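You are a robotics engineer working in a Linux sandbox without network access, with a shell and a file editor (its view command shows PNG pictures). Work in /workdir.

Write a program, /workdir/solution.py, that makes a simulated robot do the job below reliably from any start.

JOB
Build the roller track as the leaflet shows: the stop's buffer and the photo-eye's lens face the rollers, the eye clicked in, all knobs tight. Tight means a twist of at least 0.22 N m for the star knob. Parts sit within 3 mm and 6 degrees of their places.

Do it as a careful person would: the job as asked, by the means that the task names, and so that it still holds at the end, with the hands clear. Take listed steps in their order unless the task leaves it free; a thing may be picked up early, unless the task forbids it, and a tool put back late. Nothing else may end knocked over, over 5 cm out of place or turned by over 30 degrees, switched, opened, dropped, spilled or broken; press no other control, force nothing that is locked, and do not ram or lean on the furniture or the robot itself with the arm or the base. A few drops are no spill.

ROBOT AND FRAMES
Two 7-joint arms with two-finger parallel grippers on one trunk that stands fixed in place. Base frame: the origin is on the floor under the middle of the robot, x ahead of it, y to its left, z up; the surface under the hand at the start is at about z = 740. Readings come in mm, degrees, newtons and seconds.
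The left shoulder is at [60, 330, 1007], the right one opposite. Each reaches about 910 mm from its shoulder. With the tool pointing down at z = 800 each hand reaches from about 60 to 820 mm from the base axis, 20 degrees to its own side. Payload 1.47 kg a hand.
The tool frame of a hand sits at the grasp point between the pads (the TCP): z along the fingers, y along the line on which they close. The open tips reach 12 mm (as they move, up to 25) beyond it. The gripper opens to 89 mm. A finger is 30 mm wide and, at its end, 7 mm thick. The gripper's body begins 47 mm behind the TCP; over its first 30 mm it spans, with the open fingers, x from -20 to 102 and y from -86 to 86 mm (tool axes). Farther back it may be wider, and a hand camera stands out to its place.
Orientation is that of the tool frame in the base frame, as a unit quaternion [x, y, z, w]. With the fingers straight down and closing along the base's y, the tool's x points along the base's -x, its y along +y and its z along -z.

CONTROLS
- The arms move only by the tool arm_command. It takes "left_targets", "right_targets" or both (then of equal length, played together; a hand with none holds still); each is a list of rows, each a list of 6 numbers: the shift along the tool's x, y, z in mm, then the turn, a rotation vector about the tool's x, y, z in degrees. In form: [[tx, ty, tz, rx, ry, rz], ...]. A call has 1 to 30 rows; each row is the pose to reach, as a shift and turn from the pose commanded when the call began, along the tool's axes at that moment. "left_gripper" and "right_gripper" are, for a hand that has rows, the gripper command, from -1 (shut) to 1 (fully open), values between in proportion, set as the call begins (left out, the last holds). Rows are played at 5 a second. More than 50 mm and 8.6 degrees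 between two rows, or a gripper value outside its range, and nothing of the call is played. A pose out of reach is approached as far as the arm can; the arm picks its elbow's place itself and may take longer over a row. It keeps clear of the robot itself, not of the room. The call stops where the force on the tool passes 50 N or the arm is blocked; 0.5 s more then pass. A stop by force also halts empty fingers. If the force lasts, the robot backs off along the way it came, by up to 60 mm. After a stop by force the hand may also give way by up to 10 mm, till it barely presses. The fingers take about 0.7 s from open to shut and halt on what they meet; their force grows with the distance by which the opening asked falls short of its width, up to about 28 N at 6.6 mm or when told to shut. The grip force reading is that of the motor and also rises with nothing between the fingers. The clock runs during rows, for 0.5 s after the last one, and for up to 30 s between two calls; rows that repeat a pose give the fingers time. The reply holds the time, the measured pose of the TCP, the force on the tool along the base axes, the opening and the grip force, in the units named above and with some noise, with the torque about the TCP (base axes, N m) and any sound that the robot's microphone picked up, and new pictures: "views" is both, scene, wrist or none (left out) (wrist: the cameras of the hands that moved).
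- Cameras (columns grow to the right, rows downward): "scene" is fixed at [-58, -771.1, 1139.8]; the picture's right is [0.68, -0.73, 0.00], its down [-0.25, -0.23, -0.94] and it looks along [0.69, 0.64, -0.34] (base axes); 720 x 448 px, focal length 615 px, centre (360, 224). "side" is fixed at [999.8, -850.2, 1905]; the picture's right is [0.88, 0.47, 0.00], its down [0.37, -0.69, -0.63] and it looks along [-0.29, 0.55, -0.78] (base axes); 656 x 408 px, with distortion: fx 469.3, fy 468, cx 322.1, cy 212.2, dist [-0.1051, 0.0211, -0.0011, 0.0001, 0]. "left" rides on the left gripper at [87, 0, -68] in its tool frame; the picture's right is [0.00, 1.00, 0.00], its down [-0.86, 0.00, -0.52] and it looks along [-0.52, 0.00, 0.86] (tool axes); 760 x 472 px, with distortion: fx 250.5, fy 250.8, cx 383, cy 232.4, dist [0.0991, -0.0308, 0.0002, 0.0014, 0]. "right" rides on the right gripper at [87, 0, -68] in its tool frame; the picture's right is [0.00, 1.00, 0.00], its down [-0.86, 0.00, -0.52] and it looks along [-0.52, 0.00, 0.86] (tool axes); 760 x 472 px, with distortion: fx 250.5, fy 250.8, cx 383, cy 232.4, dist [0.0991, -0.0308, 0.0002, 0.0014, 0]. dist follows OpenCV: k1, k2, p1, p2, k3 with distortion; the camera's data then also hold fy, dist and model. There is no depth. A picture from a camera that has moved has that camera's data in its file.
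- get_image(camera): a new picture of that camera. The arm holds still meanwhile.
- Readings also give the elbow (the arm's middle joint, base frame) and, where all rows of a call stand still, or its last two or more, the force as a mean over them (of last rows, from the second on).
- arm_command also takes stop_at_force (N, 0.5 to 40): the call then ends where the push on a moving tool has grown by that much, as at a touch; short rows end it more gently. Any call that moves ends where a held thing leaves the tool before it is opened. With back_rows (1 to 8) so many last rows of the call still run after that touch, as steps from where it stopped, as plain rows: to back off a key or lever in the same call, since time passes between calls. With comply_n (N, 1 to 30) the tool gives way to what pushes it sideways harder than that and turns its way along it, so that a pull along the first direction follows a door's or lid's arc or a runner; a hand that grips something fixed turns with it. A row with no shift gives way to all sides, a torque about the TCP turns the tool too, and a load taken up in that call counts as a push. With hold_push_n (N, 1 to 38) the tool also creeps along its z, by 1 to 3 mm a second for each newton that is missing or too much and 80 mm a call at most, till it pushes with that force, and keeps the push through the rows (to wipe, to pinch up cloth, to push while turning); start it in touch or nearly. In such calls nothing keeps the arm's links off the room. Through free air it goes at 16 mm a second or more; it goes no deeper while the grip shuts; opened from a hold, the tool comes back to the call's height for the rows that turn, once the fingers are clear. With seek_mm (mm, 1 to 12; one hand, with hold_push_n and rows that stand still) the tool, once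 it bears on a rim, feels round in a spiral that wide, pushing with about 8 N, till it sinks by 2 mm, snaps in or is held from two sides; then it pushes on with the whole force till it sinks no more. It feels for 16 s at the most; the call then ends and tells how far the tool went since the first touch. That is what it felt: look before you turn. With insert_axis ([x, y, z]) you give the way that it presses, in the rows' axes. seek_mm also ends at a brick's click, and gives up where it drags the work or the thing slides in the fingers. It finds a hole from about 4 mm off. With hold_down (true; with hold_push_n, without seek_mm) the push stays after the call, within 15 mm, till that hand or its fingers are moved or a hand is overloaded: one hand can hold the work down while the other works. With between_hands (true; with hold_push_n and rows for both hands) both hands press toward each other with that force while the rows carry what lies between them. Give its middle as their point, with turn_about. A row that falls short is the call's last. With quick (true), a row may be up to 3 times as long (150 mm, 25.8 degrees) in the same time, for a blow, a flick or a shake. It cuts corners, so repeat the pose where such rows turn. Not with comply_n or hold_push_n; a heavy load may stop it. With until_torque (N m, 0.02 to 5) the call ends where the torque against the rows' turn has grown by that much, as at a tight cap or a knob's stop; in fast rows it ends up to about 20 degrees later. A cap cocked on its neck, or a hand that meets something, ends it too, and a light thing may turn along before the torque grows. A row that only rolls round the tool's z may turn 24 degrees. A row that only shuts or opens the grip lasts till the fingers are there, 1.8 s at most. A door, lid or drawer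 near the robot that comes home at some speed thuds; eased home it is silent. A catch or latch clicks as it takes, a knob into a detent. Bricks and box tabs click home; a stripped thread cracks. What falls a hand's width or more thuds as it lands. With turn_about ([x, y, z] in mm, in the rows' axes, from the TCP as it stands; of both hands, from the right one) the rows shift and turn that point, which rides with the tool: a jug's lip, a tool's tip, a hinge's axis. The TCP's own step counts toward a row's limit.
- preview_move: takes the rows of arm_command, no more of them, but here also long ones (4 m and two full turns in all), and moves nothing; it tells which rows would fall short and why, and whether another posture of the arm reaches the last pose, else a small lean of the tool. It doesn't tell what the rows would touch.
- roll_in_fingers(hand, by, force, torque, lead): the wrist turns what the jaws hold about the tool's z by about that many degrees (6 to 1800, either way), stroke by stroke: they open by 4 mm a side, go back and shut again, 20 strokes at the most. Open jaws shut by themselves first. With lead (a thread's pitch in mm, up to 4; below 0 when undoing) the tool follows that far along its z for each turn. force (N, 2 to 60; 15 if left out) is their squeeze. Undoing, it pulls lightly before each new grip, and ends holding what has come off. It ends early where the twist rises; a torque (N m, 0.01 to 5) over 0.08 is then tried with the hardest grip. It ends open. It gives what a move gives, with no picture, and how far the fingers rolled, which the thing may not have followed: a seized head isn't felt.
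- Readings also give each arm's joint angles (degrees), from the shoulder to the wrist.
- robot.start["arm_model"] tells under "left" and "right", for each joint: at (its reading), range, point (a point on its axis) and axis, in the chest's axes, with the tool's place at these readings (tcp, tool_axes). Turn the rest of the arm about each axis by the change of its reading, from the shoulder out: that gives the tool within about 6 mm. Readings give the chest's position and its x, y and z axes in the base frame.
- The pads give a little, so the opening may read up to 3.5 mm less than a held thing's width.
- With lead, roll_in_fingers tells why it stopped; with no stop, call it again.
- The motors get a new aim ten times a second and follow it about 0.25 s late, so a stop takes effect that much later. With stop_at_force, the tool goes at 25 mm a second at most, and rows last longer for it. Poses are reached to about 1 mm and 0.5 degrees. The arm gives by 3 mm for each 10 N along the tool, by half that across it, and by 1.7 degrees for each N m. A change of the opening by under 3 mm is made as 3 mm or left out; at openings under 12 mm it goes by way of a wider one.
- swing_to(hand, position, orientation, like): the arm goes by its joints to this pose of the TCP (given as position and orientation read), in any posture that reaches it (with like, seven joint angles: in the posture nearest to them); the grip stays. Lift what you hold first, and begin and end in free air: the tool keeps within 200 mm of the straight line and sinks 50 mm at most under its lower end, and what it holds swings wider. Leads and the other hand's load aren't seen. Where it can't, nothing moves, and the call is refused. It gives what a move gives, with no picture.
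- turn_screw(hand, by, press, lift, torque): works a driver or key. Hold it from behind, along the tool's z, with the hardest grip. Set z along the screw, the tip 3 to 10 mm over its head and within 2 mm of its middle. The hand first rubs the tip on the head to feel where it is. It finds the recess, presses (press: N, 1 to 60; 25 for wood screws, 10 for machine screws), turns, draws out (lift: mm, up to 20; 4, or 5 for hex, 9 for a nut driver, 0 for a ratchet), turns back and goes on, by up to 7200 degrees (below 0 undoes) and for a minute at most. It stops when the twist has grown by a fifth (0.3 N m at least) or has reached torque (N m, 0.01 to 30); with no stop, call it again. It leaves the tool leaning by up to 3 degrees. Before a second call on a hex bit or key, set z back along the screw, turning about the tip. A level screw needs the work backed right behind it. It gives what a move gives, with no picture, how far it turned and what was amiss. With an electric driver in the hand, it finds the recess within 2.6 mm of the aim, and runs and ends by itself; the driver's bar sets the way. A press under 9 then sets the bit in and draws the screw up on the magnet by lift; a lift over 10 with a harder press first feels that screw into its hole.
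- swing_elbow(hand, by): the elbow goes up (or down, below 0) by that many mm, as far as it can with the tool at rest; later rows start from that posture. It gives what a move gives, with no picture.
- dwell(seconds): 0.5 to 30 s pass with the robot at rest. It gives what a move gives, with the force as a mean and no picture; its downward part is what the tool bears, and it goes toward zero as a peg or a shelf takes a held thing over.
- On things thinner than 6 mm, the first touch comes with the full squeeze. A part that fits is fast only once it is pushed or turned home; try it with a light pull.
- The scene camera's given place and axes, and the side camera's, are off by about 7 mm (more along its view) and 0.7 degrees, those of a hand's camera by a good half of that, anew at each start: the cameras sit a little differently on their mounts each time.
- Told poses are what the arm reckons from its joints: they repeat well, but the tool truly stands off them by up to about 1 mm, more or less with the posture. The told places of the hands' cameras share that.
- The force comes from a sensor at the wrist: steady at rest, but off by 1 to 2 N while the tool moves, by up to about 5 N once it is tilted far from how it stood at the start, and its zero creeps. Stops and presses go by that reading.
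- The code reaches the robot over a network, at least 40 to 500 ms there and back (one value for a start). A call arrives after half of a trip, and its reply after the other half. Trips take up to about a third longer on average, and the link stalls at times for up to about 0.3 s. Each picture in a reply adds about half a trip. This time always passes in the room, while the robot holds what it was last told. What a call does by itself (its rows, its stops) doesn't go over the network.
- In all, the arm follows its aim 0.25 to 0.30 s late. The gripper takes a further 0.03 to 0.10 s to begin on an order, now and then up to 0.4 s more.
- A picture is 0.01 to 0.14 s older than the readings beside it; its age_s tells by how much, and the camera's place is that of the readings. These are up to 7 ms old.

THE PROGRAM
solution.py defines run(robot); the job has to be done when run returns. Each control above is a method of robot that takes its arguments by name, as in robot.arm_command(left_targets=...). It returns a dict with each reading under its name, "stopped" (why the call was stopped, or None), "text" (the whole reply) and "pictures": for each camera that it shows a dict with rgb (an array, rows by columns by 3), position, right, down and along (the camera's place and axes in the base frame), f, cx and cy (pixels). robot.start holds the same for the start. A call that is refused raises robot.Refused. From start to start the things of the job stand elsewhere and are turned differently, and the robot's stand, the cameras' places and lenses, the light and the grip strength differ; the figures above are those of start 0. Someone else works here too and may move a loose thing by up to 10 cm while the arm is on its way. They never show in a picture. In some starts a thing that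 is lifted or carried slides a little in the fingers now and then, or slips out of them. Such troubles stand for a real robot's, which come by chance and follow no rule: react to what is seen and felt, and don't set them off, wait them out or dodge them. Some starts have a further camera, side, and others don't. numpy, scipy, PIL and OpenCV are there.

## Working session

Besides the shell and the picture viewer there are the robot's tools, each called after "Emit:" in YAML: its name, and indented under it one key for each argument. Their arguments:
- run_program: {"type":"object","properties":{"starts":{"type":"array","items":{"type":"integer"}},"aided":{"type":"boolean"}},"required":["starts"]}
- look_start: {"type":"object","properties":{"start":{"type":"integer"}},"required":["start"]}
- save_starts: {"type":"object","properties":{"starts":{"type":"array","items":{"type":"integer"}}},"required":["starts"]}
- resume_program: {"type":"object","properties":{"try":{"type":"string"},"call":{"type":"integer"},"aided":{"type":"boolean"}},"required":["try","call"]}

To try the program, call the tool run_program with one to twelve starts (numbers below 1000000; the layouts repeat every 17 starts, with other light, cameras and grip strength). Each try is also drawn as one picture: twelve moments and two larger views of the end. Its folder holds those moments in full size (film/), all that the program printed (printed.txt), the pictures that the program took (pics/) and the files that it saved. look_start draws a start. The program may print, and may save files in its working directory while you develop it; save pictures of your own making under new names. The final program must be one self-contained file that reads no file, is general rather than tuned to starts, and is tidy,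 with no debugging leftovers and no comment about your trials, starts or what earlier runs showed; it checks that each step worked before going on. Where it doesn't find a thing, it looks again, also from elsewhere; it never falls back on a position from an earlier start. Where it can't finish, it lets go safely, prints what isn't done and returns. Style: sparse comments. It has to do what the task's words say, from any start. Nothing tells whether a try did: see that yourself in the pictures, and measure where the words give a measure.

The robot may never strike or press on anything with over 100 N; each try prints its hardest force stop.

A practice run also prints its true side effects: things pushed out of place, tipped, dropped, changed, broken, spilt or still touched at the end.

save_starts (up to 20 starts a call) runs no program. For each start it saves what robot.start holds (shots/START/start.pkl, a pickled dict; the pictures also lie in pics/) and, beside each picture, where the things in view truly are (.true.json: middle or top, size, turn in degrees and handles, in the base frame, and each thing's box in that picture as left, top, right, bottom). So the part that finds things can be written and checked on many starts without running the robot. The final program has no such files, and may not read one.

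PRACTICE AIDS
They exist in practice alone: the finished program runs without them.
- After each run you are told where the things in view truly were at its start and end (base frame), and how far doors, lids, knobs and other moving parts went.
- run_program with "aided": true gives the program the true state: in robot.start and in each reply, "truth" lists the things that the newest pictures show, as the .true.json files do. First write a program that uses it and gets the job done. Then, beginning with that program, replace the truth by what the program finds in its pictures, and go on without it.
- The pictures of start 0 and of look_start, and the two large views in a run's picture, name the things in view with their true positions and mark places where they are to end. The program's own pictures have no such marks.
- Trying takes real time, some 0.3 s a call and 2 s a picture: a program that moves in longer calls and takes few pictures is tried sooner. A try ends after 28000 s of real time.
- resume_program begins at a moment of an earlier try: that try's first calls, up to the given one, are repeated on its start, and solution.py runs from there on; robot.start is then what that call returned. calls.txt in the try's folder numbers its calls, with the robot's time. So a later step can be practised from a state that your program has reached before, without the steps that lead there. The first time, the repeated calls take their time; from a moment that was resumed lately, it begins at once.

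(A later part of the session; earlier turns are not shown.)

View /workdir/runs/010_start68/film.png

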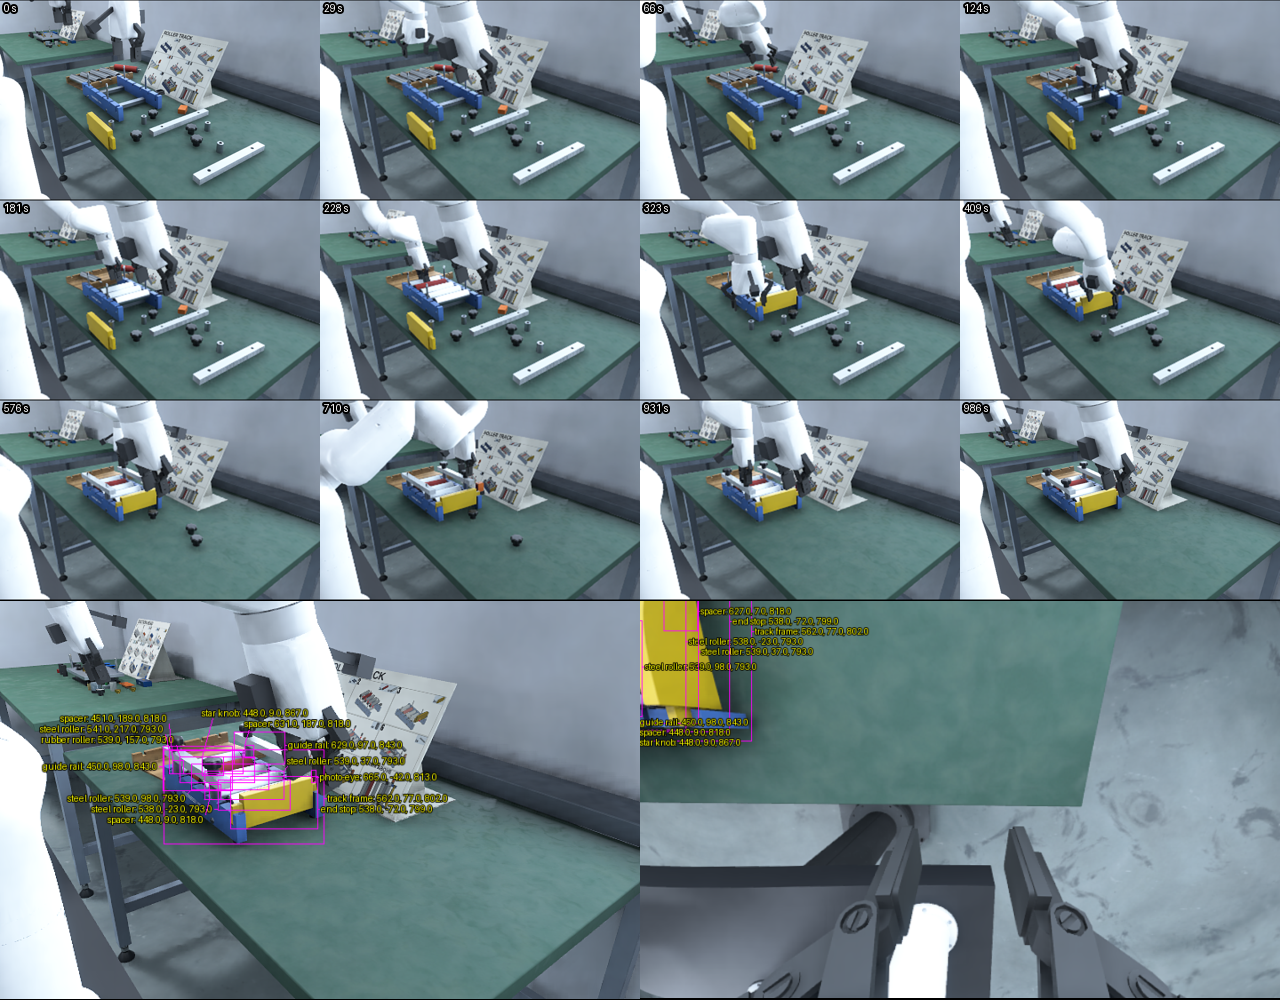

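```bash
cd /workdir; wc -l src/*.py dev/*.py; cat src/d_arm.py
```

```text
    99 src/a_geometry.py
   289 src/b_parts.py
   331 src/c_vision.py
   138 src/d_arm.py
   115 src/e_plan.py
   469 src/f_job.py
    11 dev/build.py
    36 dev/cal1.py
    67 dev/cal2.py
   106 dev/calib.py
    24 dev/dfit.py
    81 dev/dims.py
    21 dev/e1.py
    37 dev/e2.py
    35 dev/e3.py
    27 dev/e4.py
    22 dev/geo.py
    41 dev/head.py
    26 dev/lay.py
    11 dev/mont.py
    25 dev/off.py
     8 dev/pics.py
    33 dev/prep.py
    18 dev/rec.py
    28 dev/simplan.py
  1482 dev/sol.py
    21 dev/t.py
    28 dev/tail.py
    15 dev/x1.py
    10 dev/x2.py
    13 dev/x3.py
    40 dev/xlib.py
  3707 total
# ---------------------------------------------------------------- arms

UPPER_ARM, FOREARM, WRIST = (293.0, 52.5), (342.5, 77.5), (247.0, 76.0)
FULL_OPEN = 88.7


class Arm:
    def __init__(self, robot, name):
        self.robot, self.name = robot, name
        self.side = 1 if name == "left" else -1
        self.signs = np.array([-self.side, 1] * 3 + [-self.side])
        self.shoulder = np.add(robot.start["chest position"], robot.start["arm_model"][name]["point"][0])
        self.mount, self.bench_tone = np.eye(4), np.array([0.31, -0.03, 4.7])
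        self.read(robot.start)
        self.aim, self.readings, self.opening = self.pose, 1, FULL_OPEN
        self.load, self.held, self.load_width = None, None, 0.0

    def read(self, reply):
        self.reply = reply
        self.pose = shift(reply[self.name + "_position"])
        self.pose[:3, :3] = Rotation.from_quat(reply[self.name + "_orientation"]).as_matrix()
        self.joints = np.array(reply[self.name + "_joint angles"]) * self.signs
        self.width = reply[self.name + "_gripper_width"]
        self.force = np.array(reply.get(self.name + "_mean force", reply[self.name + "_force"]), float)
        self.torque = np.array(reply[self.name + "_wrist_torque"], float)

    def solve(self, poses):
        """Joint angles with the arm in the plane of the tool's axis, and the reach that is left."""
        axis = poses[..., :3, 2]
        flange = poses[..., :3, 3] - WRIST[0] * axis - self.shoulder
        out = unit(flange - dot(flange, axis)[..., None] * axis)
        wrist = flange - WRIST[1] * out
        upper, fore = np.hypot(*UPPER_ARM), np.hypot(*FOREARM)
        span = np.clip(norm(wrist), 100, upper + fore - 0.1)
        back = np.degrees(np.arccos((upper ** 2 + span ** 2 - fore ** 2) / (2 * upper * span))
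                          + np.arctan2(UPPER_ARM[1], UPPER_ARM[0]))
        ahead = np.degrees(np.arccos((fore ** 2 + span ** 2 - upper ** 2) / (2 * fore * span))
                           + np.arctan2(FOREARM[1], FOREARM[0]))
        pitch = np.degrees(np.arctan2(norm(wrist[..., :2]), wrist[..., 2]))
        bend = np.degrees(np.arctan2(dot(wrist, out), dot(wrist, axis)))
        joints = [bearing(wrist), pitch - back, 0 * span, back + ahead, 0 * span, bend - ahead,
                  angle_about(axis, out, poses[..., :3, 0])]
        return np.stack(joints, axis=-1), upper + fore - norm(wrist)

    def strain(self, poses):
        """How awkward the poses are for the arm; infinite where it cannot take them."""
        joints, spare = self.solve(poses)
        across = np.cross(Z, unit((poses[..., :3, 3] - self.shoulder) * [1, 1, 0]))
        sideways, roll = np.abs(dot(poses[..., :3, 2], across)), np.abs(joints[..., 6])
        fine = (spare > 4) & (joints[..., 3] < 168) & (sideways < 0.7) & (roll < 150)
        fine &= poses[..., 1, 3] * self.side > -230
        cost = (np.maximum(30 - spare, 0) / 12) ** 2 + (roll / 125) ** 4 + (sideways / 0.4) ** 2
        return np.where(fine, cost + (np.maximum(20 - joints[..., 5], 0) / 30) ** 2, np.inf)

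    def in_reach(self, pose):
        """The pose, drawn toward the shoulder as far as needed."""
        inward = unit((self.shoulder - pose[:3, 3]) * [1, 1, 0])
        while self.solve(pose)[1] < 4 and dot(self.shoulder - pose[:3, 3], inward) > 300:
            pose = shift(3 * inward) @ pose
        return pose

    def send(self, rows, **options):
        options[self.name + "_gripper"] = float(np.clip(2 * self.opening / FULL_OPEN - 1, -1, 1))
        options[self.name + "_targets"] = np.round(rows, 3).tolist()
        self.read(self.robot.arm_command(**options))
        return self.reply["stopped"]

    def expect(self, pose=None):
        """Keeps track of the commanded pose, which stops and short reaches reset unseen."""
        on_course = pose is not None and norm((pose - self.pose)[:3, 3]) < 2.5
        self.readings = min(self.readings + 1, 6) if on_course else 1
        self.aim = blend(pose, self.pose, 1 / self.readings) if on_course else self.pose

    def follow(self, poses, **options):
        """Plays the poses as rows; tells whether all were played."""
        for first in range(0, len(poses), 30):
            batch = poses[first:first + 30]
            steps = [inv(self.aim) @ pose for pose in batch]
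            if self.send([np.r_[step[:3, 3], rotvec_of(step)] for step in steps], **options):
                self.expect()
                log("  stop", self.name, self.reply["stopped"][:70], self.pose[:3, 3], self.force)  # dev
                return False
            self.expect(batch[-1])
        return True

    def line(self, start, goal, step):
        count = int(max(norm((goal - start)[:3, 3]) / step, norm(rotvec_of(inv(start) @ goal)) / 8)) + 1
        return [blend(start, goal, (i + 1) / count) for i in range(count)]

    def move(self, goal, step=40, rest=1, **options):
        return self.follow(self.line(self.aim, goal, step) + [goal] * rest, **options)

    def grip(self, opening, rows=2):
        self.opening = opening
        self.follow([self.aim] * rows)

    def lower(self, goal, force, slow_at=()):
        """Goes down until it meets that force, slowly near the given heights over the goal."""
        start, poses = self.aim, []
        total = height = max(norm((goal - start)[:3, 3]), 0.1)
        while height > 0:
            height -= 1.5 if any(-3 < height - h < 6 for h in slow_at) else 4.5
            poses.append(blend(goal, start, max(height, 0) / total))
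        return self.follow(poses, stop_at_force=force)

    def look(self):
        self.follow([self.aim], views="wrist")
        snapshot("look")  # dev
        return View(self, self.reply["pictures"][self.name])

    def sweep(self, start, goal):
        """A straight way that turns the hand the way round that its last joint allows."""
        (lean0, yaw0), (lean1, yaw1) = lean_and_yaw(start), lean_and_yaw(goal)
        here, there = self.solve(np.array([start, goal]))[0]
        expected = (there - here) @ [1, 0, 0, 0, 0, 0, -1]
        yaw = expected + wrap(yaw1 - yaw0 - expected)
        travel = (goal - start)[:3, 3]
        count = int(max(norm(travel) / 38, (abs(yaw) + norm(lean1 - lean0)) / 8)) + 1
        return [shift(start[:3, 3] + travel * s) @ turn(lean0 + (lean1 - lean0) * s)
                @ turn(Z * (yaw0 + yaw * s)) @ DOWN for s in np.linspace(0, 1, count + 1)[1:]]

    def swing(self, goal):
        """Goes to a pose in free air and takes the elbow-up posture there."""
        try:
            self.read(self.robot.swing_to(
                hand=self.name, position=goal[:3, 3].tolist(),
                orientation=Rotation.from_matrix(goal[:3, :3]).as_quat().tolist(),
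                like=(self.solve(goal)[0] * self.signs).tolist()))
        except self.robot.Refused as refusal:
            log("  swing refused", refusal)  # dev
            return False
        self.expect()
        return True

    def home(self):
        return tool_pose([370, 400 * self.side, 1000], 180, 15)
```

```bash
cd /workdir; cat src/f_job.py
```

```text
# ---------------------------------------------------------------- the job

FRAME_SLACK = [3, 3, 0.4, 0.06, 0.06, 1.5]
TIGHT_TORQUE, PITCH = 0.36, 1.25
SEARCH_OFFSETS = ((0, 0), (0, 0), (0.9, 0), (-0.9, 0), (0, 0.9), (0, -0.9), (1.3, 1.3), (-1.3, -1.3), (1.3, -1.3), (-1.3, 1.3))


class Unfinished(Exception):
    """The job cannot be finished."""


class Job:
    def __init__(self, robot):
        self.arms = [Arm(robot, name) for name in ("left", "right")]
        self.bodies, self.frame, self.outline = [], None, None
        self.working = None

    def loose(self, kind):
        return [body for body in self.bodies if body.kind is kind and body.seat is None]

    def missing(self, kind):
        return kind.count - sum(body.kind is kind for body in self.bodies)

    def relief(self, *without):
        return Relief([body for body in self.bodies if body not in without])

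    # ------------------------------------------------------------ getting about

    def route(self, arm, goal):
        """A way to the goal that keeps the hand and its load clear of everything."""
        relief = self.relief(arm.load)
        points = np.vstack(hand_points(round(arm.width / 10) * 10, 3))
        if arm.load:
            points = np.vstack([points, apply(arm.held, arm.load.kind.cloud)])
        best, best_gap = None, -np.inf
        for inward, height in product((0, 70, 140, 220), range(800, 1060, 25)):
            corners = []
            for pose in (arm.aim, goal):
                pull = inward * unit((arm.shoulder - pose[:3, 3]) * [1, 1, 0]) * (pose[0, 3] > 560)
                corners.append(arm.in_reach(shift(pull + Z * max(height - pose[2, 3], 0)) @ pose))
            across = [arm.in_reach(pose) for pose in arm.sweep(*corners)]
            fine = np.array([blend(a, b, s) for a, b in zip(corners[:1] + across, across) for s in (0.3, 0.65, 1)])
            slopes = np.array([blend(a, b, s) for a, b in zip((arm.aim, goal), corners) for s in np.arange(1, 9) / 8])
            floor = relief.gaps(np.array([arm.aim, goal]), points)[:, 0].min()
            gap = min(relief.gaps(fine, points)[:, 3].min() - 12,
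                      (fine[:, 2] @ np.c_[points, np.ones(len(points))].T).min() - BENCH - 48,
                      relief.gaps(slopes, points)[:, 0].min() - min(floor, 5) + 1)
            if gap > best_gap:
                best_gap, best = gap, across
                if norm((corners[0] - arm.aim)[:3, 3]) > 2:
                    best = arm.line(arm.aim, corners[0], 35) + corners[:1] + best
                if norm((corners[1] - goal)[:3, 3]) > 2:
                    best = best + corners[1:] + arm.line(corners[1], goal, 25)
            if gap > 0:
                break
        log("  route", arm.name, goal[:3, 3], "inward", inward, "height", height, "gap", best_gap, len(best))  # dev
        if best_gap < -15:
            raise Setback("no clear way")
        return best + [goal]

    def travel(self, arm, goal, opening=None):
        if self.working not in (None, arm):
            self.travel(self.working, self.working.home())
        self.working = arm
        if opening is not None:
            arm.opening = opening
        if not arm.follow(self.route(arm, goal)):
            raise Setback("stopped on the way")
        self.check_load(arm)

    def check_load(self, arm):
        if arm.load:
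            arm.load.pose = arm.pose @ arm.held
            if abs(arm.width - arm.load_width) > 4:
                raise Setback("lost the " + arm.load.kind.name)

    # ------------------------------------------------------------ looking

    def overview(self, arm, extra=False):
        side = arm.side
        if extra:
            return [tool_pose([260, 480 * side, 930], 180, 5), tool_pose([480, 560 * side, 920], 180 + 30 * side, 25),
                    tool_pose([720, 480 * side, 900], 180, 35), tool_pose([330, 150 * side, 930], 180 - 60 * side, 10)]
        return [tool_pose([500, 400 * side, 950], 180, 25), tool_pose([650, 400 * side, 950], 180, 33),
                tool_pose([470, 130 * side, 960], 180 - 20 * side, 25)]

    def tour(self, arm, poses):
        views = []
        for pose in poses:
            try:
                self.travel(arm, arm.in_reach(pose), FULL_OPEN)
                views.append(arm.look())
            except Setback:
                continue
        return views

    def survey(self):
        views = []
        for arm in self.arms:
            arm.swing(arm.home())
            views.append(arm.look())
        for arm in self.arms:
            views += self.tour(arm, self.overview(arm))
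            places = hunches(FRAME, FRAME.rests[0], views, colour_masks(FRAME, views, []), WORK_AREA, 1)
            x, y = places[0][1][:2, 3] if places else (500, 0)
            side = arm.side
            views += self.tour(arm, [tool_pose([x - 40, y + 60 * side, 940], 90 * side, 10),
                                     tool_pose([x - 40, y + 120 * side, 940], -90 * side, 10),
                                     tool_pose([x, y + 40 * side, 930], 180 - 25 * side, 25),
                                     tool_pose([x + 50, y + 100 * side, 915], 180 - 25 * side, 30)])
        self.find_frame(views)
        x, y = self.frame.pose[:2, 3]
        self.bodies += find(LEAFLET, views, self.bodies, 1, (np.array([x + 100, y - 400]), np.array([x + 600, y + 400])))
        self.bodies += find(RACK, views, self.bodies, 1)
        self.outline = bench_outline(views)
        self.find_parts(views)
        for arm in self.arms[::-1]:
            if any(self.missing(kind) for kind in PARTS):
                views += self.tour(arm, self.overview(arm, True))
                self.find_parts(views)
        for body in self.bodies:
            if body.kind in PARTS:
                refit(body, nearest_views(views, body.middle()) or views, self.bodies, resting_slack(body.kind))
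            if body.kind is EYE:
                body.oriented = orient_eye(body, views, self.bodies)
            log("have", body.kind.name, body.middle(), bearing(body.pose[:, 0]))  # dev

    def find_frame(self, views):
        guesses = [Body(FRAME, place @ guess @ FRAME.rests[0]) for guess in FRAME.guesses
                   for _, place in hunches(FRAME, FRAME.rests[0], views, colour_masks(FRAME, views, []), WORK_AREA, 1)]
        guesses.sort(key=lambda body: -fit(body, views, [], resting_slack(FRAME), (20, 14, 10, 7)))
        for frame in guesses:
            for arm in self.arms:
                arm.mount = np.eye(4)
            for view in views:
                view.place(10)
            score = calibrate(frame, views, [], (14, 10, 7, 4, 2.5, 2))
            log("frame", score, frame.pose[:3, 3], bearing(frame.pose[:, 0]))  # dev
            if score > 0.62:
                self.frame, self.bodies = frame, [frame]
                return
        raise Unfinished("the track frame was not found")

    def find_parts(self, views):
        for kind in PARTS:
            if self.missing(kind):
                usual = kind.rests[:2 if kind in (STEEL, RUBBER) else 1]
                self.bodies += find(kind, views, self.bodies, self.missing(kind), rests=usual)

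    def search(self, kind, near=None):
        """Looks for a missing part, first near the given place and then all over the bench."""
        tours = [(arm, self.overview(arm, extra)) for extra in (False, True) for arm in self.arms]
        if near is not None:
            arm = min(self.arms, key=lambda arm: norm(arm.shoulder - near))
            ahead = bearing(near - arm.shoulder)
            tours.insert(0, (arm, [shift(near[:2], 0) @ turn(Z * ahead) @ tool_pose([-70, -1.5 * yaw, 920], 180 + yaw, 22)
                                   for yaw in (-45, 45)]))
        views, wanted = [], self.missing(kind)
        for arm, poses in tours:
            views += self.tour(arm, poses)
            found = find(kind, views, self.bodies, wanted)
            self.bodies += found
            log("search", kind.name, [body.middle() for body in found])  # dev
            if found:
                return

    def track_frame(self, view):
        before = self.frame.pose
        score = fit(self.frame, [view], self.bodies, FRAME_SLACK, (8, 4, 2.5, 2))
        log("  frame", score, (inv(before) @ self.frame.pose)[:3, 3], rotvec_of(inv(before) @ self.frame.pose))  # dev
        if score < 0.45:
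            self.frame.pose = before
            raise Setback("the frame is not where it was")
        seen = self.frame.pose
        self.frame.pose = levelled(seen)
        for body in self.bodies:
            if body.seat is not None:
                body.pose = self.frame.pose @ body.seat
        return seen

    def measure_load(self, arm, view):
        """Finds how the part sits between the fingers."""
        body, nominal = arm.load, arm.pose @ arm.held
        closing = np.abs(arm.held[1, :3]).round()
        sigma = np.r_[4 - 3.6 * closing, 0.4 + 6 * closing + 12 * Z * (body.kind is KNOB)]
        body.pose = nominal
        score = refit(body, [view], [], sigma / 4, nominal[:3, :3], (5, 3, 2, 2))
        unmoved, body.pose = body.pose, nominal
        loose = refit(body, [view], [], sigma, nominal[:3, :3], (16, 10, 6, 4, 2.5, 2))
        log("  load scores", score, loose, (inv(unmoved) @ body.pose)[:3, 3], rotvec_of(inv(unmoved) @ body.pose))  # dev
        if loose < score + 0.06:
            body.pose = unmoved
        score = max(score, loose)
        change = inv(arm.pose) @ body.pose @ inv(arm.held)
        log("  load", score, apply(change, apply(arm.held, body.kind.middle)) - apply(arm.held, body.kind.middle), rotvec_of(change))  # dev
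        if score < 0.3:
            body.pose = nominal
        arm.held = inv(arm.pose) @ body.pose

    def identify_eye(self, eye):
        """Looks at the photo-eye from its corners until its lens and top are known."""
        views = []
        for yaw in bearing(eye.pose[:, 1]) + np.array([45, 225, 135, 315, 0, 180, 90, 270]):
            options = [(arm, shift(eye.middle()) @ turn(Z * yaw) @ tool_pose([back, 0, height], 0, lean))
                       for arm in self.arms for back, height, lean in
                       ((0, 70, 0), (0, 70, -15), (30, 90, 0), (-60, 90, -15), (-170, 80, 60))]
            costs = [arm.strain(pose) + self.relief().crowding(pose[None], FULL_OPEN, 10)[0] for arm, pose in options]
            if np.isfinite(min(costs)):
                arm, pose = options[np.argmin(costs)]
                views += self.tour(arm, [pose])
                if refit(eye, views, self.bodies, resting_slack(EYE)) < 0.4:
                    self.lose(eye)
                if orient_eye(eye, views, self.bodies):
                    break
        eye.oriented = True

    def lose(self, body):
        self.bodies.remove(body)
        self.search(body.kind, body.middle())
        raise Setback("the " + body.kind.name + " was not where it had been")

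    # ------------------------------------------------------------ handling

    def widest_play(self, body, tool, width):
        relief = self.relief(body)
        for play in (14, 9, 6):
            if relief.crowding(tool[None], width, play)[0] <= relief.crowding(tool[None], width)[0] + 0.5 < np.inf:
                return play
        return LEAST_PLAY

    def pick(self, move):
        arm, body, kind = move.arm, move.body, move.body.kind
        grasp, width = kind.grasps[move.grasp], kind.widths[move.grasp]
        self.travel(arm, raised(body.pose @ move.source @ grasp, HOVER), FULL_OPEN)
        before = body.pose
        score = refit(body, [arm.look()], self.bodies, resting_slack())
        log("  seen", kind.name, score, body.middle() - apply(before, kind.middle), rotvec_of(body.pose @ inv(before)))  # dev
        if score < 0.42:
            self.lose(body)
        tool = body.pose @ move.source @ grasp
        arm.opening = width + 2 * self.widest_play(body, tool, width)
        arm.move(raised(tool, 40), rest=2)
        if not arm.lower(tool, 7):
            raise Setback("the fingers met something")
        arm.grip(0, 3)
        log("  gripped", arm.width, (arm.pose - tool)[:3, 3], arm.force)  # dev
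        if abs(arm.width - width + 1) > 3:
            raise Setback("missed the " + kind.name)
        arm.load, arm.held, arm.load_width = body, inv(grasp), width
        arm.move(raised(arm.aim, 15), 8, 0)

    def let_go(self, arm, height=45):
        body = arm.load
        body.pose = arm.pose @ arm.held
        arm.load = None
        arm.grip(arm.load_width + 2 * min(6, self.widest_play(body, arm.pose, arm.load_width)))
        arm.move(arm.in_reach(raised(arm.aim, height)), 15, 0)

    def put_down(self, arm, place):
        self.travel(arm, raised(place @ inv(arm.held), HOVER))
        self.measure_load(arm, arm.look())
        tool = place @ inv(arm.held)
        arm.move(raised(tool, 45))
        arm.lower(raised(tool, -4), 4, (4,))
        self.check_load(arm)
        log("  put down", (arm.pose - tool)[:3, 3], arm.force)  # dev
        if arm.pose[2, 3] - tool[2, 3] > 4:
            raise Setback("the place is not free")
        body = arm.load
        self.let_go(arm)
        body.pose = shift(body.middle()[:2] - apply(place, body.kind.middle)[:2], 0) @ place

    def insert(self, arm, seat):
        body, entry = arm.load, arm.load.kind.entry
        for offset in SEARCH_OFFSETS:
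            for _ in range(3):
                planned = self.frame.pose @ seat @ inv(arm.held)
                if norm((planned - arm.aim)[:2, 3]) > 25:
                    self.travel(arm, raised(planned, entry + 12))
                else:
                    arm.move(raised(planned, entry + 12), 15)
                view = arm.look()
                self.check_load(arm)
                self.measure_load(arm, view)
                tool = self.track_frame(view) @ shift(offset, 0) @ seat @ inv(arm.held)
                if norm((tool - planned)[:3, 3]) < 4 and norm(rotvec_of(inv(tool) @ planned)) < 4:
                    break
            arm.move(raised(tool, entry + 6), 15)
            log("  above", inv(self.frame.pose)[:3, :3] @ (arm.pose - tool)[:3, 3], rotvec_of(arm.pose @ inv(tool)))  # dev
            arm.lower(raised(tool, -4), 6, (entry + 4, 4))
            left = arm.pose[2, 3] - tool[2, 3]
            log("  lowered", offset, "left", left, "of", entry, inv(self.frame.pose)[:3, :3] @ (arm.pose - tool)[:3, 3], arm.force, arm.torque)  # dev
            if 2.5 < left < entry - 3 or body.kind is EYE and left < entry - 3:
                arm.lower(raised(tool, -14), 30 if body.kind is EYE else 14, (14,))
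                left = arm.pose[2, 3] - tool[2, 3]
                log("  pressed", "left", left, arm.force, arm.reply["text"][-300:] if body.kind is EYE else "")  # dev
            self.check_load(arm)
            if left < 3:
                return
            arm.move(raised(arm.aim, entry + 6 - left), 8, 0)
        raise Setback("the " + body.kind.name + " does not go in")

    def verify(self, arm, body, seat):
        view = arm.look()
        goal = self.track_frame(view) @ seat
        body.pose = goal
        score = refit(body, [view], self.bodies, [3, 3, 3, 2, 2, 12 if body.kind is KNOB else 2])
        off = body.middle() - apply(goal, body.kind.middle)
        log("  verify", body.kind.name, score, off, rotvec_of(inv(goal) @ body.pose))  # dev
        body.seat = seat
        body.pose = self.frame.pose @ seat

    # ------------------------------------------------------------ knobs

    def best_stroke(self, knob):
        """The arm, grasp, first yaw and angle with which the knob is turned quickest."""
        relief, yaws, strokes = self.relief(knob), np.arange(0, -360, -4), []
        for arm, lean in product(self.arms, (0, 8, 15, 22, 30)):
            grasp = tool_pose((0, 0, 22), 0, lean) @ shift(0, 0, 8 - tip_length(37.3))
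            tools = np.array([shift(knob.pose[:3, 3]) @ turn(Z * yaw) @ grasp for yaw in yaws])
            fine = np.isfinite(arm.strain(raised(tools, 25)) + relief.crowding(raised(tools, -7), 37.3, 5))
            for first in np.nonzero(fine & ~np.roll(fine, 1))[0]:
                angle = 4 * np.roll(fine, -first).argmin() - 8
                pace = angle / (5 + angle / (20 if lean else 60)) * (1 + 0.1 * (arm is self.working))
                strokes.append((pace, arm, grasp, yaws[first] - 2, angle))
        if not strokes:
            raise Setback("the knob is out of reach")
        return max(strokes, key=lambda stroke: stroke[0])[1:]

    def tighten(self, knob):
        arm, grasp, yaw, angle = self.best_stroke(knob)
        log("  strokes", arm.name, lean_and_yaw(grasp)[0], yaw, angle)  # dev

        def start():
            return shift(knob.pose[:3, 3]) @ turn(Z * yaw) @ grasp

        def turned(pose, a, b, step):
            return [pose @ inv(grasp) @ turn(-Z * t) @ grasp for t in np.linspace(a, b, int(abs(b - a) / step) + 2)[1:]]

        quick = 23.5 if grasp[2, 2] < -0.999 else 8
        self.travel(arm, raised(start(), 25), 37.3 + 2 * 7)
        self.track_frame(arm.look())
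        if not arm.lower(start(), 7):
            raise Setback("the fingers met something")
        arm.opening, done = 0, 0
        while done < 360 * 12:
            arm.grip(0, 2)
            log("  knob", done, arm.width, arm.force, arm.torque)  # dev
            first = raised(arm.aim, -1.2)
            arm.move(first, rest=0)
            first = arm.aim
            fast = np.clip((KNOB_START - KNOB_TIGHT - 1) / PITCH * 360 - done, 0, angle)
            poses = (turned(first, 0, fast, quick) if fast > 0 else []) + (turned(first, fast, angle, 8) if fast < angle else [])
            tight = not arm.follow(poses, until_torque=TIGHT_TORQUE)
            reached = -bearing((grasp @ inv(first) @ arm.pose @ inv(grasp))[:, 0]) % 360
            log("  turned", reached, arm.width, arm.force, arm.torque)  # dev
            done += reached
            arm.grip(37.3 + 2 * 5, 1)
            knob.seat = knob.seat.copy()
            knob.seat[2, 3] = KNOB_TIGHT if tight else max(KNOB_TIGHT, KNOB_START - done / 360 * PITCH)
            knob.pose = self.frame.pose @ knob.seat
            if tight:
                log("  tight after", done / 360)  # dev
                arm.move(arm.in_reach(raised(arm.aim, 40)), 15, 0)
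                return
            arm.follow(turned(arm.aim, 0, -reached, quick))
            arm.move(start(), rest=0)
        raise Setback("the knob does not get tight")

    # ------------------------------------------------------------ steps

    def staging_places(self, body, relief, every_rest=False):
        kind = body.kind
        rests = [kind.resting(np.eye(4))] + ([kind.resting(body.pose)] if body.pose[2, 2] < 0.9 else [])
        return free_places(self.arms, kind, rests + kind.rests * every_rest, relief, self.outline)

    def choose_move(self, kind, goal):
        reliefs = {body: self.relief(body) for body in self.loose(kind)}
        best = min((plan_move(self.arms, body, goal, relief) for body, relief in reliefs.items()), key=lambda m: m.cost)
        for every_rest, skews in ((False, [0]), (True, [0, 15, -15, 28, -28] if kind is EYE else [0])):
            for (body, relief), skew in product(reliefs.items(), skews):
                if best.cost > (1000 if every_rest else 2 * REGRASP_COST + 4):
                    places = self.staging_places(body, relief, every_rest)
                    best = min(best, plan_move(self.arms, body, goal, relief, places, skew=skew), key=lambda m: m.cost)
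        return best

    def make_room(self, step):
        """Puts aside the parts that could no longer be gripped once this step is done."""
        kind, seat = STEPS[step]
        coming = Body(kind, self.frame.pose @ seat)
        for later_kind, later_seat in {k: s for k, s in STEPS[step + 1:]}.items():
            for body in self.loose(later_kind):
                later = Relief([b for b in self.bodies if b is not body] + [coming])
                now = self.relief(body)
                costs = [(grasp_options(self.arms, later_kind, body.pose, relief, HOVER)[0]
                          + np.tile(later_kind.costs, 2)).min() for relief in (now, later)]
                if costs[1] > costs[0] + REGRASP_COST:
                    move = plan_move(self.arms, body, self.frame.pose @ later_seat, now,
                                     self.staging_places(body, later), later)
                    log("aside", later_kind.name, costs, move.cost, move.target[:3, 3])  # dev
                    if np.isfinite(move.cost):
                        self.pick(move)
                        self.put_down(move.arm, move.target)

    def advance(self, kind, seat):
        """Makes one move toward mounting a part; tells whether the seat is now filled."""
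        if not self.loose(kind):
            self.search(kind)
        if not self.loose(kind):
            raise Setback("no " + kind.name + " was found")
        for body in self.loose(kind):
            if not body.oriented:
                self.identify_eye(body)
        move = self.choose_move(kind, self.frame.pose @ seat)
        log("move", kind.name, seat[:3, 3], move.arm.name, "cost", move.cost, "from", move.body.middle(), "to", move.target[:3, 3], "lean", norm(lean_and_yaw(move.target @ kind.grasps[move.grasp])[0]))  # dev
        if not np.isfinite(move.cost):
            raise Setback("the " + kind.name + " cannot be gripped")
        twin_seat = inv(self.frame.pose) @ move.target
        self.pick(move)
        if not move.final:
            self.put_down(move.arm, move.target)
            return False
        self.insert(move.arm, twin_seat)
        self.let_go(move.arm)
        self.verify(move.arm, move.body, seat)
        if kind is KNOB:
            self.tighten(move.body)
        return True

    def recover(self):
        for arm in self.arms:
            if arm.load and abs(arm.width - arm.load_width) < 4:
                raise Unfinished("holding")
            body, arm.load = arm.load, None
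            if arm is self.working:
                arm.grip(max(arm.width + 8, 30))
                arm.move(arm.in_reach(raised(arm.aim, 50)), 15, 0)
            if body:
                self.bodies.remove(body)
                self.search(body.kind, body.middle())

    def build(self):
        first = resume(self)  # dev
        if first is None:  # dev
          self.survey()
        for step, (kind, seat) in enumerate(STEPS):
            if step < (first or 0): continue  # dev
            self.step = step; snapshot("step")  # dev
            for _ in range(7):
                try:
                    if kind is STOP:
                        self.make_room(step)
                    if self.advance(kind, seat):
                        break
                except Setback as setback:
                    log("SETBACK", setback); print(step, setback)  # dev
                    self.recover()
            else:
                raise Unfinished("the " + kind.name + " is not mounted")


def run(robot):
    job = Job(robot)
    JOB[:] = [job]  # dev
    try:
        job.build()
    except Unfinished as trouble:
        print("Not done:", trouble)
    job.travel(job.working, job.working.home())
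```

```bash
cd /workdir; cat src/a_geometry.py src/b_parts.py
```

```text
"""Builds the roller track with two arms, guided by the hand cameras and the wrist forces.

Lengths are in mm, angles in degrees, and poses are 4 x 4 matrices in the base frame.
"""
from collections import namedtuple
from functools import lru_cache
from itertools import product

import cv2
import numpy as np
from scipy.spatial.transform import Rotation

BENCH = 740.0
X, Y, Z = np.eye(3)
DOWN = np.diag([-1.0, 1.0, -1.0, 1.0])


class Setback(Exception):
    """A step did not work and may be tried again."""


# ---------------------------------------------------------------- poses

def shift(*offset):
    pose = np.eye(4)
    pose[:3, 3] = np.hstack(offset)
    return pose


def turn(rotvec):
    pose = np.eye(4)
    pose[:3, :3] = Rotation.from_rotvec(rotvec, degrees=True).as_matrix()
    return pose


def rotvec_of(pose):
    return Rotation.from_matrix(pose[:3, :3]).as_rotvec(degrees=True)


def about(point, motion):
    return shift(point) @ motion @ shift(-np.asarray(point))


def inv(pose):
    return np.linalg.inv(pose)


def apply(pose, points):
    return points @ pose[:3, :3].T + pose[:3, 3]


def norm(v):
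    return np.linalg.norm(v, axis=-1)


def unit(v):
    return v / np.maximum(norm(v), 1e-9)[..., None]


def dot(a, b):
    return np.sum(a * b, axis=-1)


def wrap(angle):
    return (angle + 180) % 360 - 180


def bearing(v):
    return np.degrees(np.arctan2(v[..., 1], v[..., 0]))


def angle_about(axis, a, b):
    return np.degrees(np.arctan2(dot(np.cross(a, b), axis), dot(a, b)))


def tilt_between(a, b):
    """The smallest rotation vector that takes direction a to direction b."""
    axis = unit(np.cross(a, b))
    return axis * angle_about(axis, a, b)


def lean_and_yaw(tool):
    lean = tilt_between(-Z, tool[:3, 2])
    return lean, bearing((turn(-lean) @ tool @ DOWN)[:3, 0])


def tool_pose(position, yaw, lean=0.0):
    """The camera looks along yaw and rises as the tool leans."""
    return shift(position) @ turn(Z * yaw) @ turn(Y * lean) @ DOWN


def raised(pose, height):
    return shift(0, 0, height) @ pose


def blend(a, b, share):
    return shift((b - a)[:3, 3] * share) @ a @ turn(rotvec_of(inv(a) @ b) * share)


# ---------------------------------------------------------------- shapes

def spread(a, b, step):
    count = max(1, int(norm(b - a) / step))
    return a + np.outer((np.arange(count) + 0.5) / count, b - a), np.tile(unit(b - a), (count, 1))


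def circle(centre, axis, radius, count):
    angle = np.arange(count)[:, None] * 2 * np.pi / count
    a, b = np.roll(axis, 1), np.roll(axis, 2)
    return centre + radius * (np.cos(angle) * a + np.sin(angle) * b), np.cos(angle) * b - np.sin(angle) * a


class Shape:
    """Boxes and round rods, with points along the edges that a camera can see."""

    def __init__(self, step=3.0):
        self.step = step
        self.boxes, self.rods, self.solids, self.edges = [], [], [], []

    def line(self, a, b):
        self.edges.append(spread(np.array(a, float), np.array(b, float), self.step))

    def ring(self, centre, axis, radius):
        self.edges.append(circle(np.array(centre), axis, radius, max(10, int(6.3 * radius / self.step))))

    def box(self, xs, ys, zs, outlined=True):
        corners = np.array(list(product(xs, ys, zs)), float)
        self.boxes.append((corners.min(0), corners.max(0)))
        sides = [(a, b) for a, b in product(corners, corners) if np.sum(a != b) == 1 and np.sum(b - a) > 0]
        self.solids.append(np.vstack([corners] + [spread(a, b, 15)[0] for a, b in sides]))
        if outlined:
            for a, b in sides:
                self.line(a, b)

    def rod(self, centre, axis, radius, span, rims=(0, 1), outlined=True):
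        ends = [np.array(centre) + axis * t for t in span]
        self.rods.append((ends, axis, radius, outlined))
        self.solids.append(np.vstack([circle(end, axis, radius, 16)[0] for end in ends]))
        for i in rims:
            self.ring(ends[i], axis, radius)

    def cloud(self):
        return np.vstack(self.solids)

    def outline(self, eye):
        edges = list(self.edges)
        for (a, b), axis, radius, outlined in self.rods:
            toward = (eye - a) * (1 - axis)
            if outlined and norm(toward) > 1.05 * radius:
                share = radius / norm(toward)
                for side in (-1, 1):
                    rim = radius * (share * unit(toward) + side * np.sqrt(1 - share ** 2) * np.cross(axis, unit(toward)))
                    edges.append(spread(a + rim, b + rim, self.step))
        return np.vstack([e[0] for e in edges]), np.vstack([e[1] for e in edges])

    def hides(self, points, eye, margin):
        """Which points the shape, grown by the margin, hides from the eye."""
        ray = eye - points
        ray[np.abs(ray) < 1e-6] = 1e-6
        hidden = np.zeros(len(points), bool)
        for low, high in self.boxes:
            a, b = (low - margin - points) / ray, (high + margin - points) / ray
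            hidden |= np.maximum(np.minimum(a, b).max(1), 0) < np.maximum(a, b).min(1)
        for (low, high), axis, radius, _ in self.rods:
            start, way = (points - low) * (1 - axis), ray * (1 - axis)
            middle = -dot(start, way) / dot(way, way)
            half = np.sqrt(np.maximum(middle ** 2 - (dot(start, start) - (radius + margin) ** 2) / dot(way, way), 0))
            a, b = ((low - points) @ axis - margin) / (ray @ axis), ((high - points) @ axis + margin) / (ray @ axis)
            hidden |= (np.maximum(np.maximum(middle - half, np.minimum(a, b)), 0)
                       < np.minimum(middle + half, np.maximum(a, b)))
        return hidden


def tip_length(width):
    """How far the fingertips reach beyond the tool's centre."""
    return np.sqrt(55 ** 2 - (width / 2 - 8.9) ** 2) - 31.0


def hand_shape(width):
    """The parts of the hand that its own camera sees."""
    shape, tip, inner = Shape(), tip_length(width), width / 2
    for side in (-1, 1):
        shape.box((-15, 15), (side * inner, side * (inner + 7)), (tip - 14, tip), False)
        shape.box((-15, 15), (side * inner, side * (inner + 12)), (tip - 38, tip - 14), False)
        shape.box((-16, 16), (side * (inner + 2), side * (inner + 22)), (tip - 56, tip - 38), False)
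        shape.box((-18, 18), (side * max(inner / 2, 8), side * (inner + 38)), (-100, tip - 56), False)
    shape.box((-20, 60), (-36, 36), (-100, -59), False)
    return shape


# Along the track x runs toward the stop and y toward the photo-eye; z is up from the bench.
SLOTS, STOP_SLOT = (-140.0, -80.0, -20.0, 40.0, 100.0), 152.0
STUDS = ((-110.0, 90.0), (70.0, 90.0), (-110.0, -90.0), (70.0, -90.0))
PLATE_TOP, STUD_TOP = 61.8, 125.0
SOCKET, SOCKET_FLOOR, SOCKET_TOP = (118.0, 126.8), 50.5, 60.5


def frame_shape():
    shape = Shape(4.0)
    notches = [(x, 4.4, 12.1) for x in SLOTS] + [(STOP_SLOT, 5.4, 23.0)]
    for side in (-1, 1):
        ys, left = (side * 80.1, side * 100.2), -170.0
        profile = [(left, 6.8), (left, PLATE_TOP)]
        for x, half, depth in notches:
            shape.box((left, x - half), ys, (6.8, PLATE_TOP), False)
            shape.box((x - half - 1, x + half + 1), ys, (6.8, PLATE_TOP - depth), False)
            profile += [(x - half, PLATE_TOP), (x - half, PLATE_TOP - depth),
                        (x + half, PLATE_TOP - depth), (x + half, PLATE_TOP)]
            left = x + half
        shape.box((left, 170), ys, (6.8, PLATE_TOP), False)
        profile += [(170, PLATE_TOP), (170, 6.8)]
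        for (x, z), (next_x, next_z) in zip(profile, profile[1:] + profile[:1]):
            shape.line((x, ys[0], z), (x, ys[1], z))
            for y in ys:
                shape.line((x, y, z), (next_x, y, next_z))
    for x, y in STUDS:
        shape.rod((x, y, 0), Z, 3.6, (PLATE_TOP, 112), ())
        shape.rod((x, y, 0), Z, 4.0, (112, STUD_TOP), (1,))
    for x, _ in STUDS[:2]:
        shape.box((x - 12, x + 12), (-80, 80), (8, 22.7))
    x, y = SOCKET
    shape.box((x - 14, x + 14), (100, y + 19), (40, SOCKET_TOP), False)
    return shape


def roller_shape():
    shape = Shape()
    shape.rod((0, 0, 0), Y, 19.05, (-75.1, 75.1))
    shape.rod((0, 0, 0), Y, 15.6, (-78.5, 78.5), (0, 1), False)
    shape.rod((0, 0, 0), Y, 3.5, (-98.8, 98.8))
    return shape


def stop_shape():
    shape = Shape()
    shape.box((-9, 9), (-78.5, 78.5), (0, 66))
    shape.box((-14.8, -9), (-67.5, 67.5), (46.5, 63.8))
    for side in (-1, 1):
        shape.box((-5, 5), (side * 78.5, side * 100), (13.2, 50.2))
    return shape


def eye_shape():
    shape = Shape(2.0)
    shape.box((-10, 10), (-15, 15), (0, 46))
    return shape


def spacer_shape():
    shape = Shape(1.5)
    shape.rod((0, 0, 0), Z, 10.0, (-16, 16))
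    for z in (-16, 16):
        shape.ring((0, 0, z), Z, 4.2)
    return shape


def rail_shape():
    shape = Shape()
    shape.box((-135, 135), (-13, 13), (-9, 9))
    for x, z in product((-90, 90), (-9, 9)):
        shape.edges.append(circle(np.array([x, 0, z]), Z, 4.25, 24))
    return shape


def knob_shape():
    shape = Shape(1.5)
    shape.rod((0, 0, 0), Z, 10.5, (0, 17.5), (0,))
    shape.rod((0, 0, 0), Z, 15.5, (17.5, 27.5), (), False)
    angle = np.arange(70) * 2 * np.pi / 70
    radius = 17.7 + 1.6 * np.cos(7 * angle)
    rim = np.c_[radius * np.cos(angle), radius * np.sin(angle), 0 * angle]
    for z in (17.5, 27.5):
        shape.edges.append((rim + Z * z, unit(np.roll(rim, -1, 0) - np.roll(rim, 1, 0))))
    for x, y, _ in rim[::10] * 0.78:
        shape.rod((x, y, 0), Z, 3.9, (17.5, 27.5), (), False)
    return shape


def rack_shape():
    shape = Shape(6.0)
    shape.box((-150, 150), (-81, 81), (0, 6))
    for side in (-1, 1):
        shape.box((-150, 150), (side * 81, side * 93), (0, 36))
    return shape


def leaflet_shape():
    shape = Shape(6.0)
    shape.box((0, 200), (-210, 210), (0, 6), False)
    for step in range(10):
        shape.box((15 * step + 7, 160), (-210, 210), (6 + 26 * step, 32 + 26 * step), False)
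    shape.line((0, -210, 6), (0, 210, 6))
    for y in (-210, 210):
        shape.line((0, y, 6), (149, y, 263))
    return shape


# ---------------------------------------------------------------- parts

PAD_SPOTS = ((0, 8, 0.0), (0, 4, 0.8), (8, 5, 1.5), (-8, 5, 1.5))
LEANS = (-30, -15, 0, 8, 15, 22, 30, 37, 45, 52, 60)


def grasps(point, yaws, width, best_lean=0, leans=(-15, 45), cost=0.0):
    """Tool poses in a part's frame: from above it, leaning about the line on which the fingers close."""
    return [(tool_pose(point, yaw, lean) @ shift(x, 0, depth - tip_length(width)), width,
             cost + extra + ((lean - best_lean) / 28) ** 2 + max(-lean, 0) / 30)
            for yaw, lean, (x, depth, extra) in product(yaws, LEANS, PAD_SPOTS) if leans[0] <= lean <= leans[1]]


class Kind:
    """rests: the ways it may lie, the usual one first; twins: turns that leave it the same;
    yaws: the range in which to look for it; guesses: placings that its colours cannot tell apart;
    entry: how far above its seat it first meets the frame."""

    def __init__(self, name, count, shape, colour, rests=((0, 0, 0),), holds=(), twins=(np.eye(4),), axis=None,
                 yaws=(0, 180), guesses=(np.eye(4),), height=None, entry=0.0):
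        self.name, self.count, self.shape, self.colour, self.entry = name, count, shape, colour, entry
        self.axis, self.yaws, self.guesses, self.height = axis, yaws, guesses, height
        self.cloud = shape.cloud()
        self.middle = (self.cloud.min(0) + self.cloud.max(0)) / 2
        self.rests = [self.resting(turn(rest)) for rest in rests]
        self.twins = np.array([about(self.middle * Z, twin) for twin in twins])
        self.grasps, self.widths, self.costs = map(np.array, zip(*holds)) if holds else ([], [], [])

    def resting(self, pose):
        """The pose, shifted onto the bench at the origin."""
        return shift(-apply(pose, self.middle)[:2], BENCH - apply(pose, self.cloud)[:, 2].min()) @ pose


def spins(axis, step, flips=(0,)):
    return [turn(X * flip) @ turn(axis * angle) for flip in flips for angle in range(0, 360, step)]


def roller_kind(name, count, colour):
    holds = [g for y in (0, -20, 20) for g in grasps((0, y, 2), [90], 38, 12, cost=abs(y) / 8)]
    kind = Kind(name, count, roller_shape(), colour, holds=holds, twins=spins(Y, 10, (0, 180)), axis=Y, entry=24)
    kind.rests.append(raised(kind.rests[0], 11))
    return kind


def eye_grasps():
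    holds = grasps((0, 0, 36), (90, 270), 20, 15)
    for x in (0, -3, 3):
        holds += grasps((x, 0, 36), (0, 180), 30, 15, (-30, 60), abs(x) / 6)
    flat = grasps((0, 0, 26), (0, 180), 30, 0, (0, 60)) + grasps((0, 0, 26), (90, 270), 46, 0, (0, 60))
    return holds + [(about((0, 0, 23), turn(Y * a)) @ pose, width, cost) for a in (-90, 90) for pose, width, cost in flat]


FRAME = Kind("track frame", 1, frame_shape(), "blue", yaws=(-180, 0), height=PLATE_TOP,
             guesses=[turn(Z * yaw) @ shift(x, 0, 0) for yaw in (0, 180) for x in (0, -60, 60)])
FRAME.rests = [shift(0, 0, BENCH)]
RACK = Kind("roller rack", 1, rack_shape(), "wood")
LEAFLET = Kind("leaflet", 1, leaflet_shape(), "pale", yaws=(-40, 40), height=20,
               guesses=[shift(12, y, 0) for y in range(-100, 101, 25)])
STEEL, RUBBER = roller_kind("steel roller", 4, "grey"), roller_kind("rubber roller", 1, "red")
STOP = Kind("end stop", 1, stop_shape(), "yellow", [(0, 0, 0), (0, 90, 0), (0, -96, 0)], entry=36,
            guesses=spins(Z, 180),
            holds=[g for y in (0, -25, 25) for g in grasps((-2.9, y, 55), (90, 270), 23.8, 10, cost=abs(y) / 10)])
EYE = Kind("photo-eye", 1, eye_shape(), "orange", [(0, 90, 0), (0, 0, 0), (90, 0, 0)], eye_grasps(), entry=10)
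SPACER = Kind("spacer", 4, spacer_shape(), "grey", [(0, 0, 0), (90, 0, 0)], axis=Z, entry=63,
              twins=spins(Z, 15, (0, 180)), holds=grasps((0, 0, 8), [0], 20, 20, (-30, 60)))
RAIL = Kind("guide rail", 2, rail_shape(), "pale", [(0, 0, 0), (90, 0, 0)], twins=spins(Z, 180, (0, 180)), entry=31,
            holds=[g for x in (0, -20, 20) for g in grasps((x, 0, 2.5), [0], 26, 8, cost=abs(x) / 8)])
KNOB = Kind("star knob", 4, knob_shape(), "dark", [(0, 0, 0), (180, 0, 0), (63, 0, 0)], axis=Z, entry=5.8,
            twins=spins(Z, 15), guesses=[turn(Z * yaw) for yaw in (0, 17, 34)],
            holds=grasps((0, 0, 22), [0], 37.3, 8, (-30, 60)))
PARTS = (RUBBER, STEEL, STOP, RAIL, EYE, KNOB, SPACER)

KNOB_START, KNOB_TIGHT = 119.2, 112.0
STEPS = ([(RUBBER if x == SLOTS[1] else STEEL, shift(x, 0, 53.3)) for x in SLOTS[::-1]]
         + [(STOP, shift(STOP_SLOT, 0, 25.7)), (EYE, shift(SOCKET, SOCKET_FLOOR))]
         + [(SPACER, shift(stud, 78)) for stud in STUDS]
         + [(RAIL, shift(-20, y, 103)) for y in (90, -90)]
         + [(KNOB, shift(stud, KNOB_START)) for stud in STUDS])


class Body:
    """seat: its pose in the frame, once it is mounted."""

    def __init__(self, kind, pose):
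        self.kind, self.pose = kind, pose
        self.seat, self.oriented = None, kind is not EYE

    def middle(self):
        return apply(self.pose, self.kind.middle)
```

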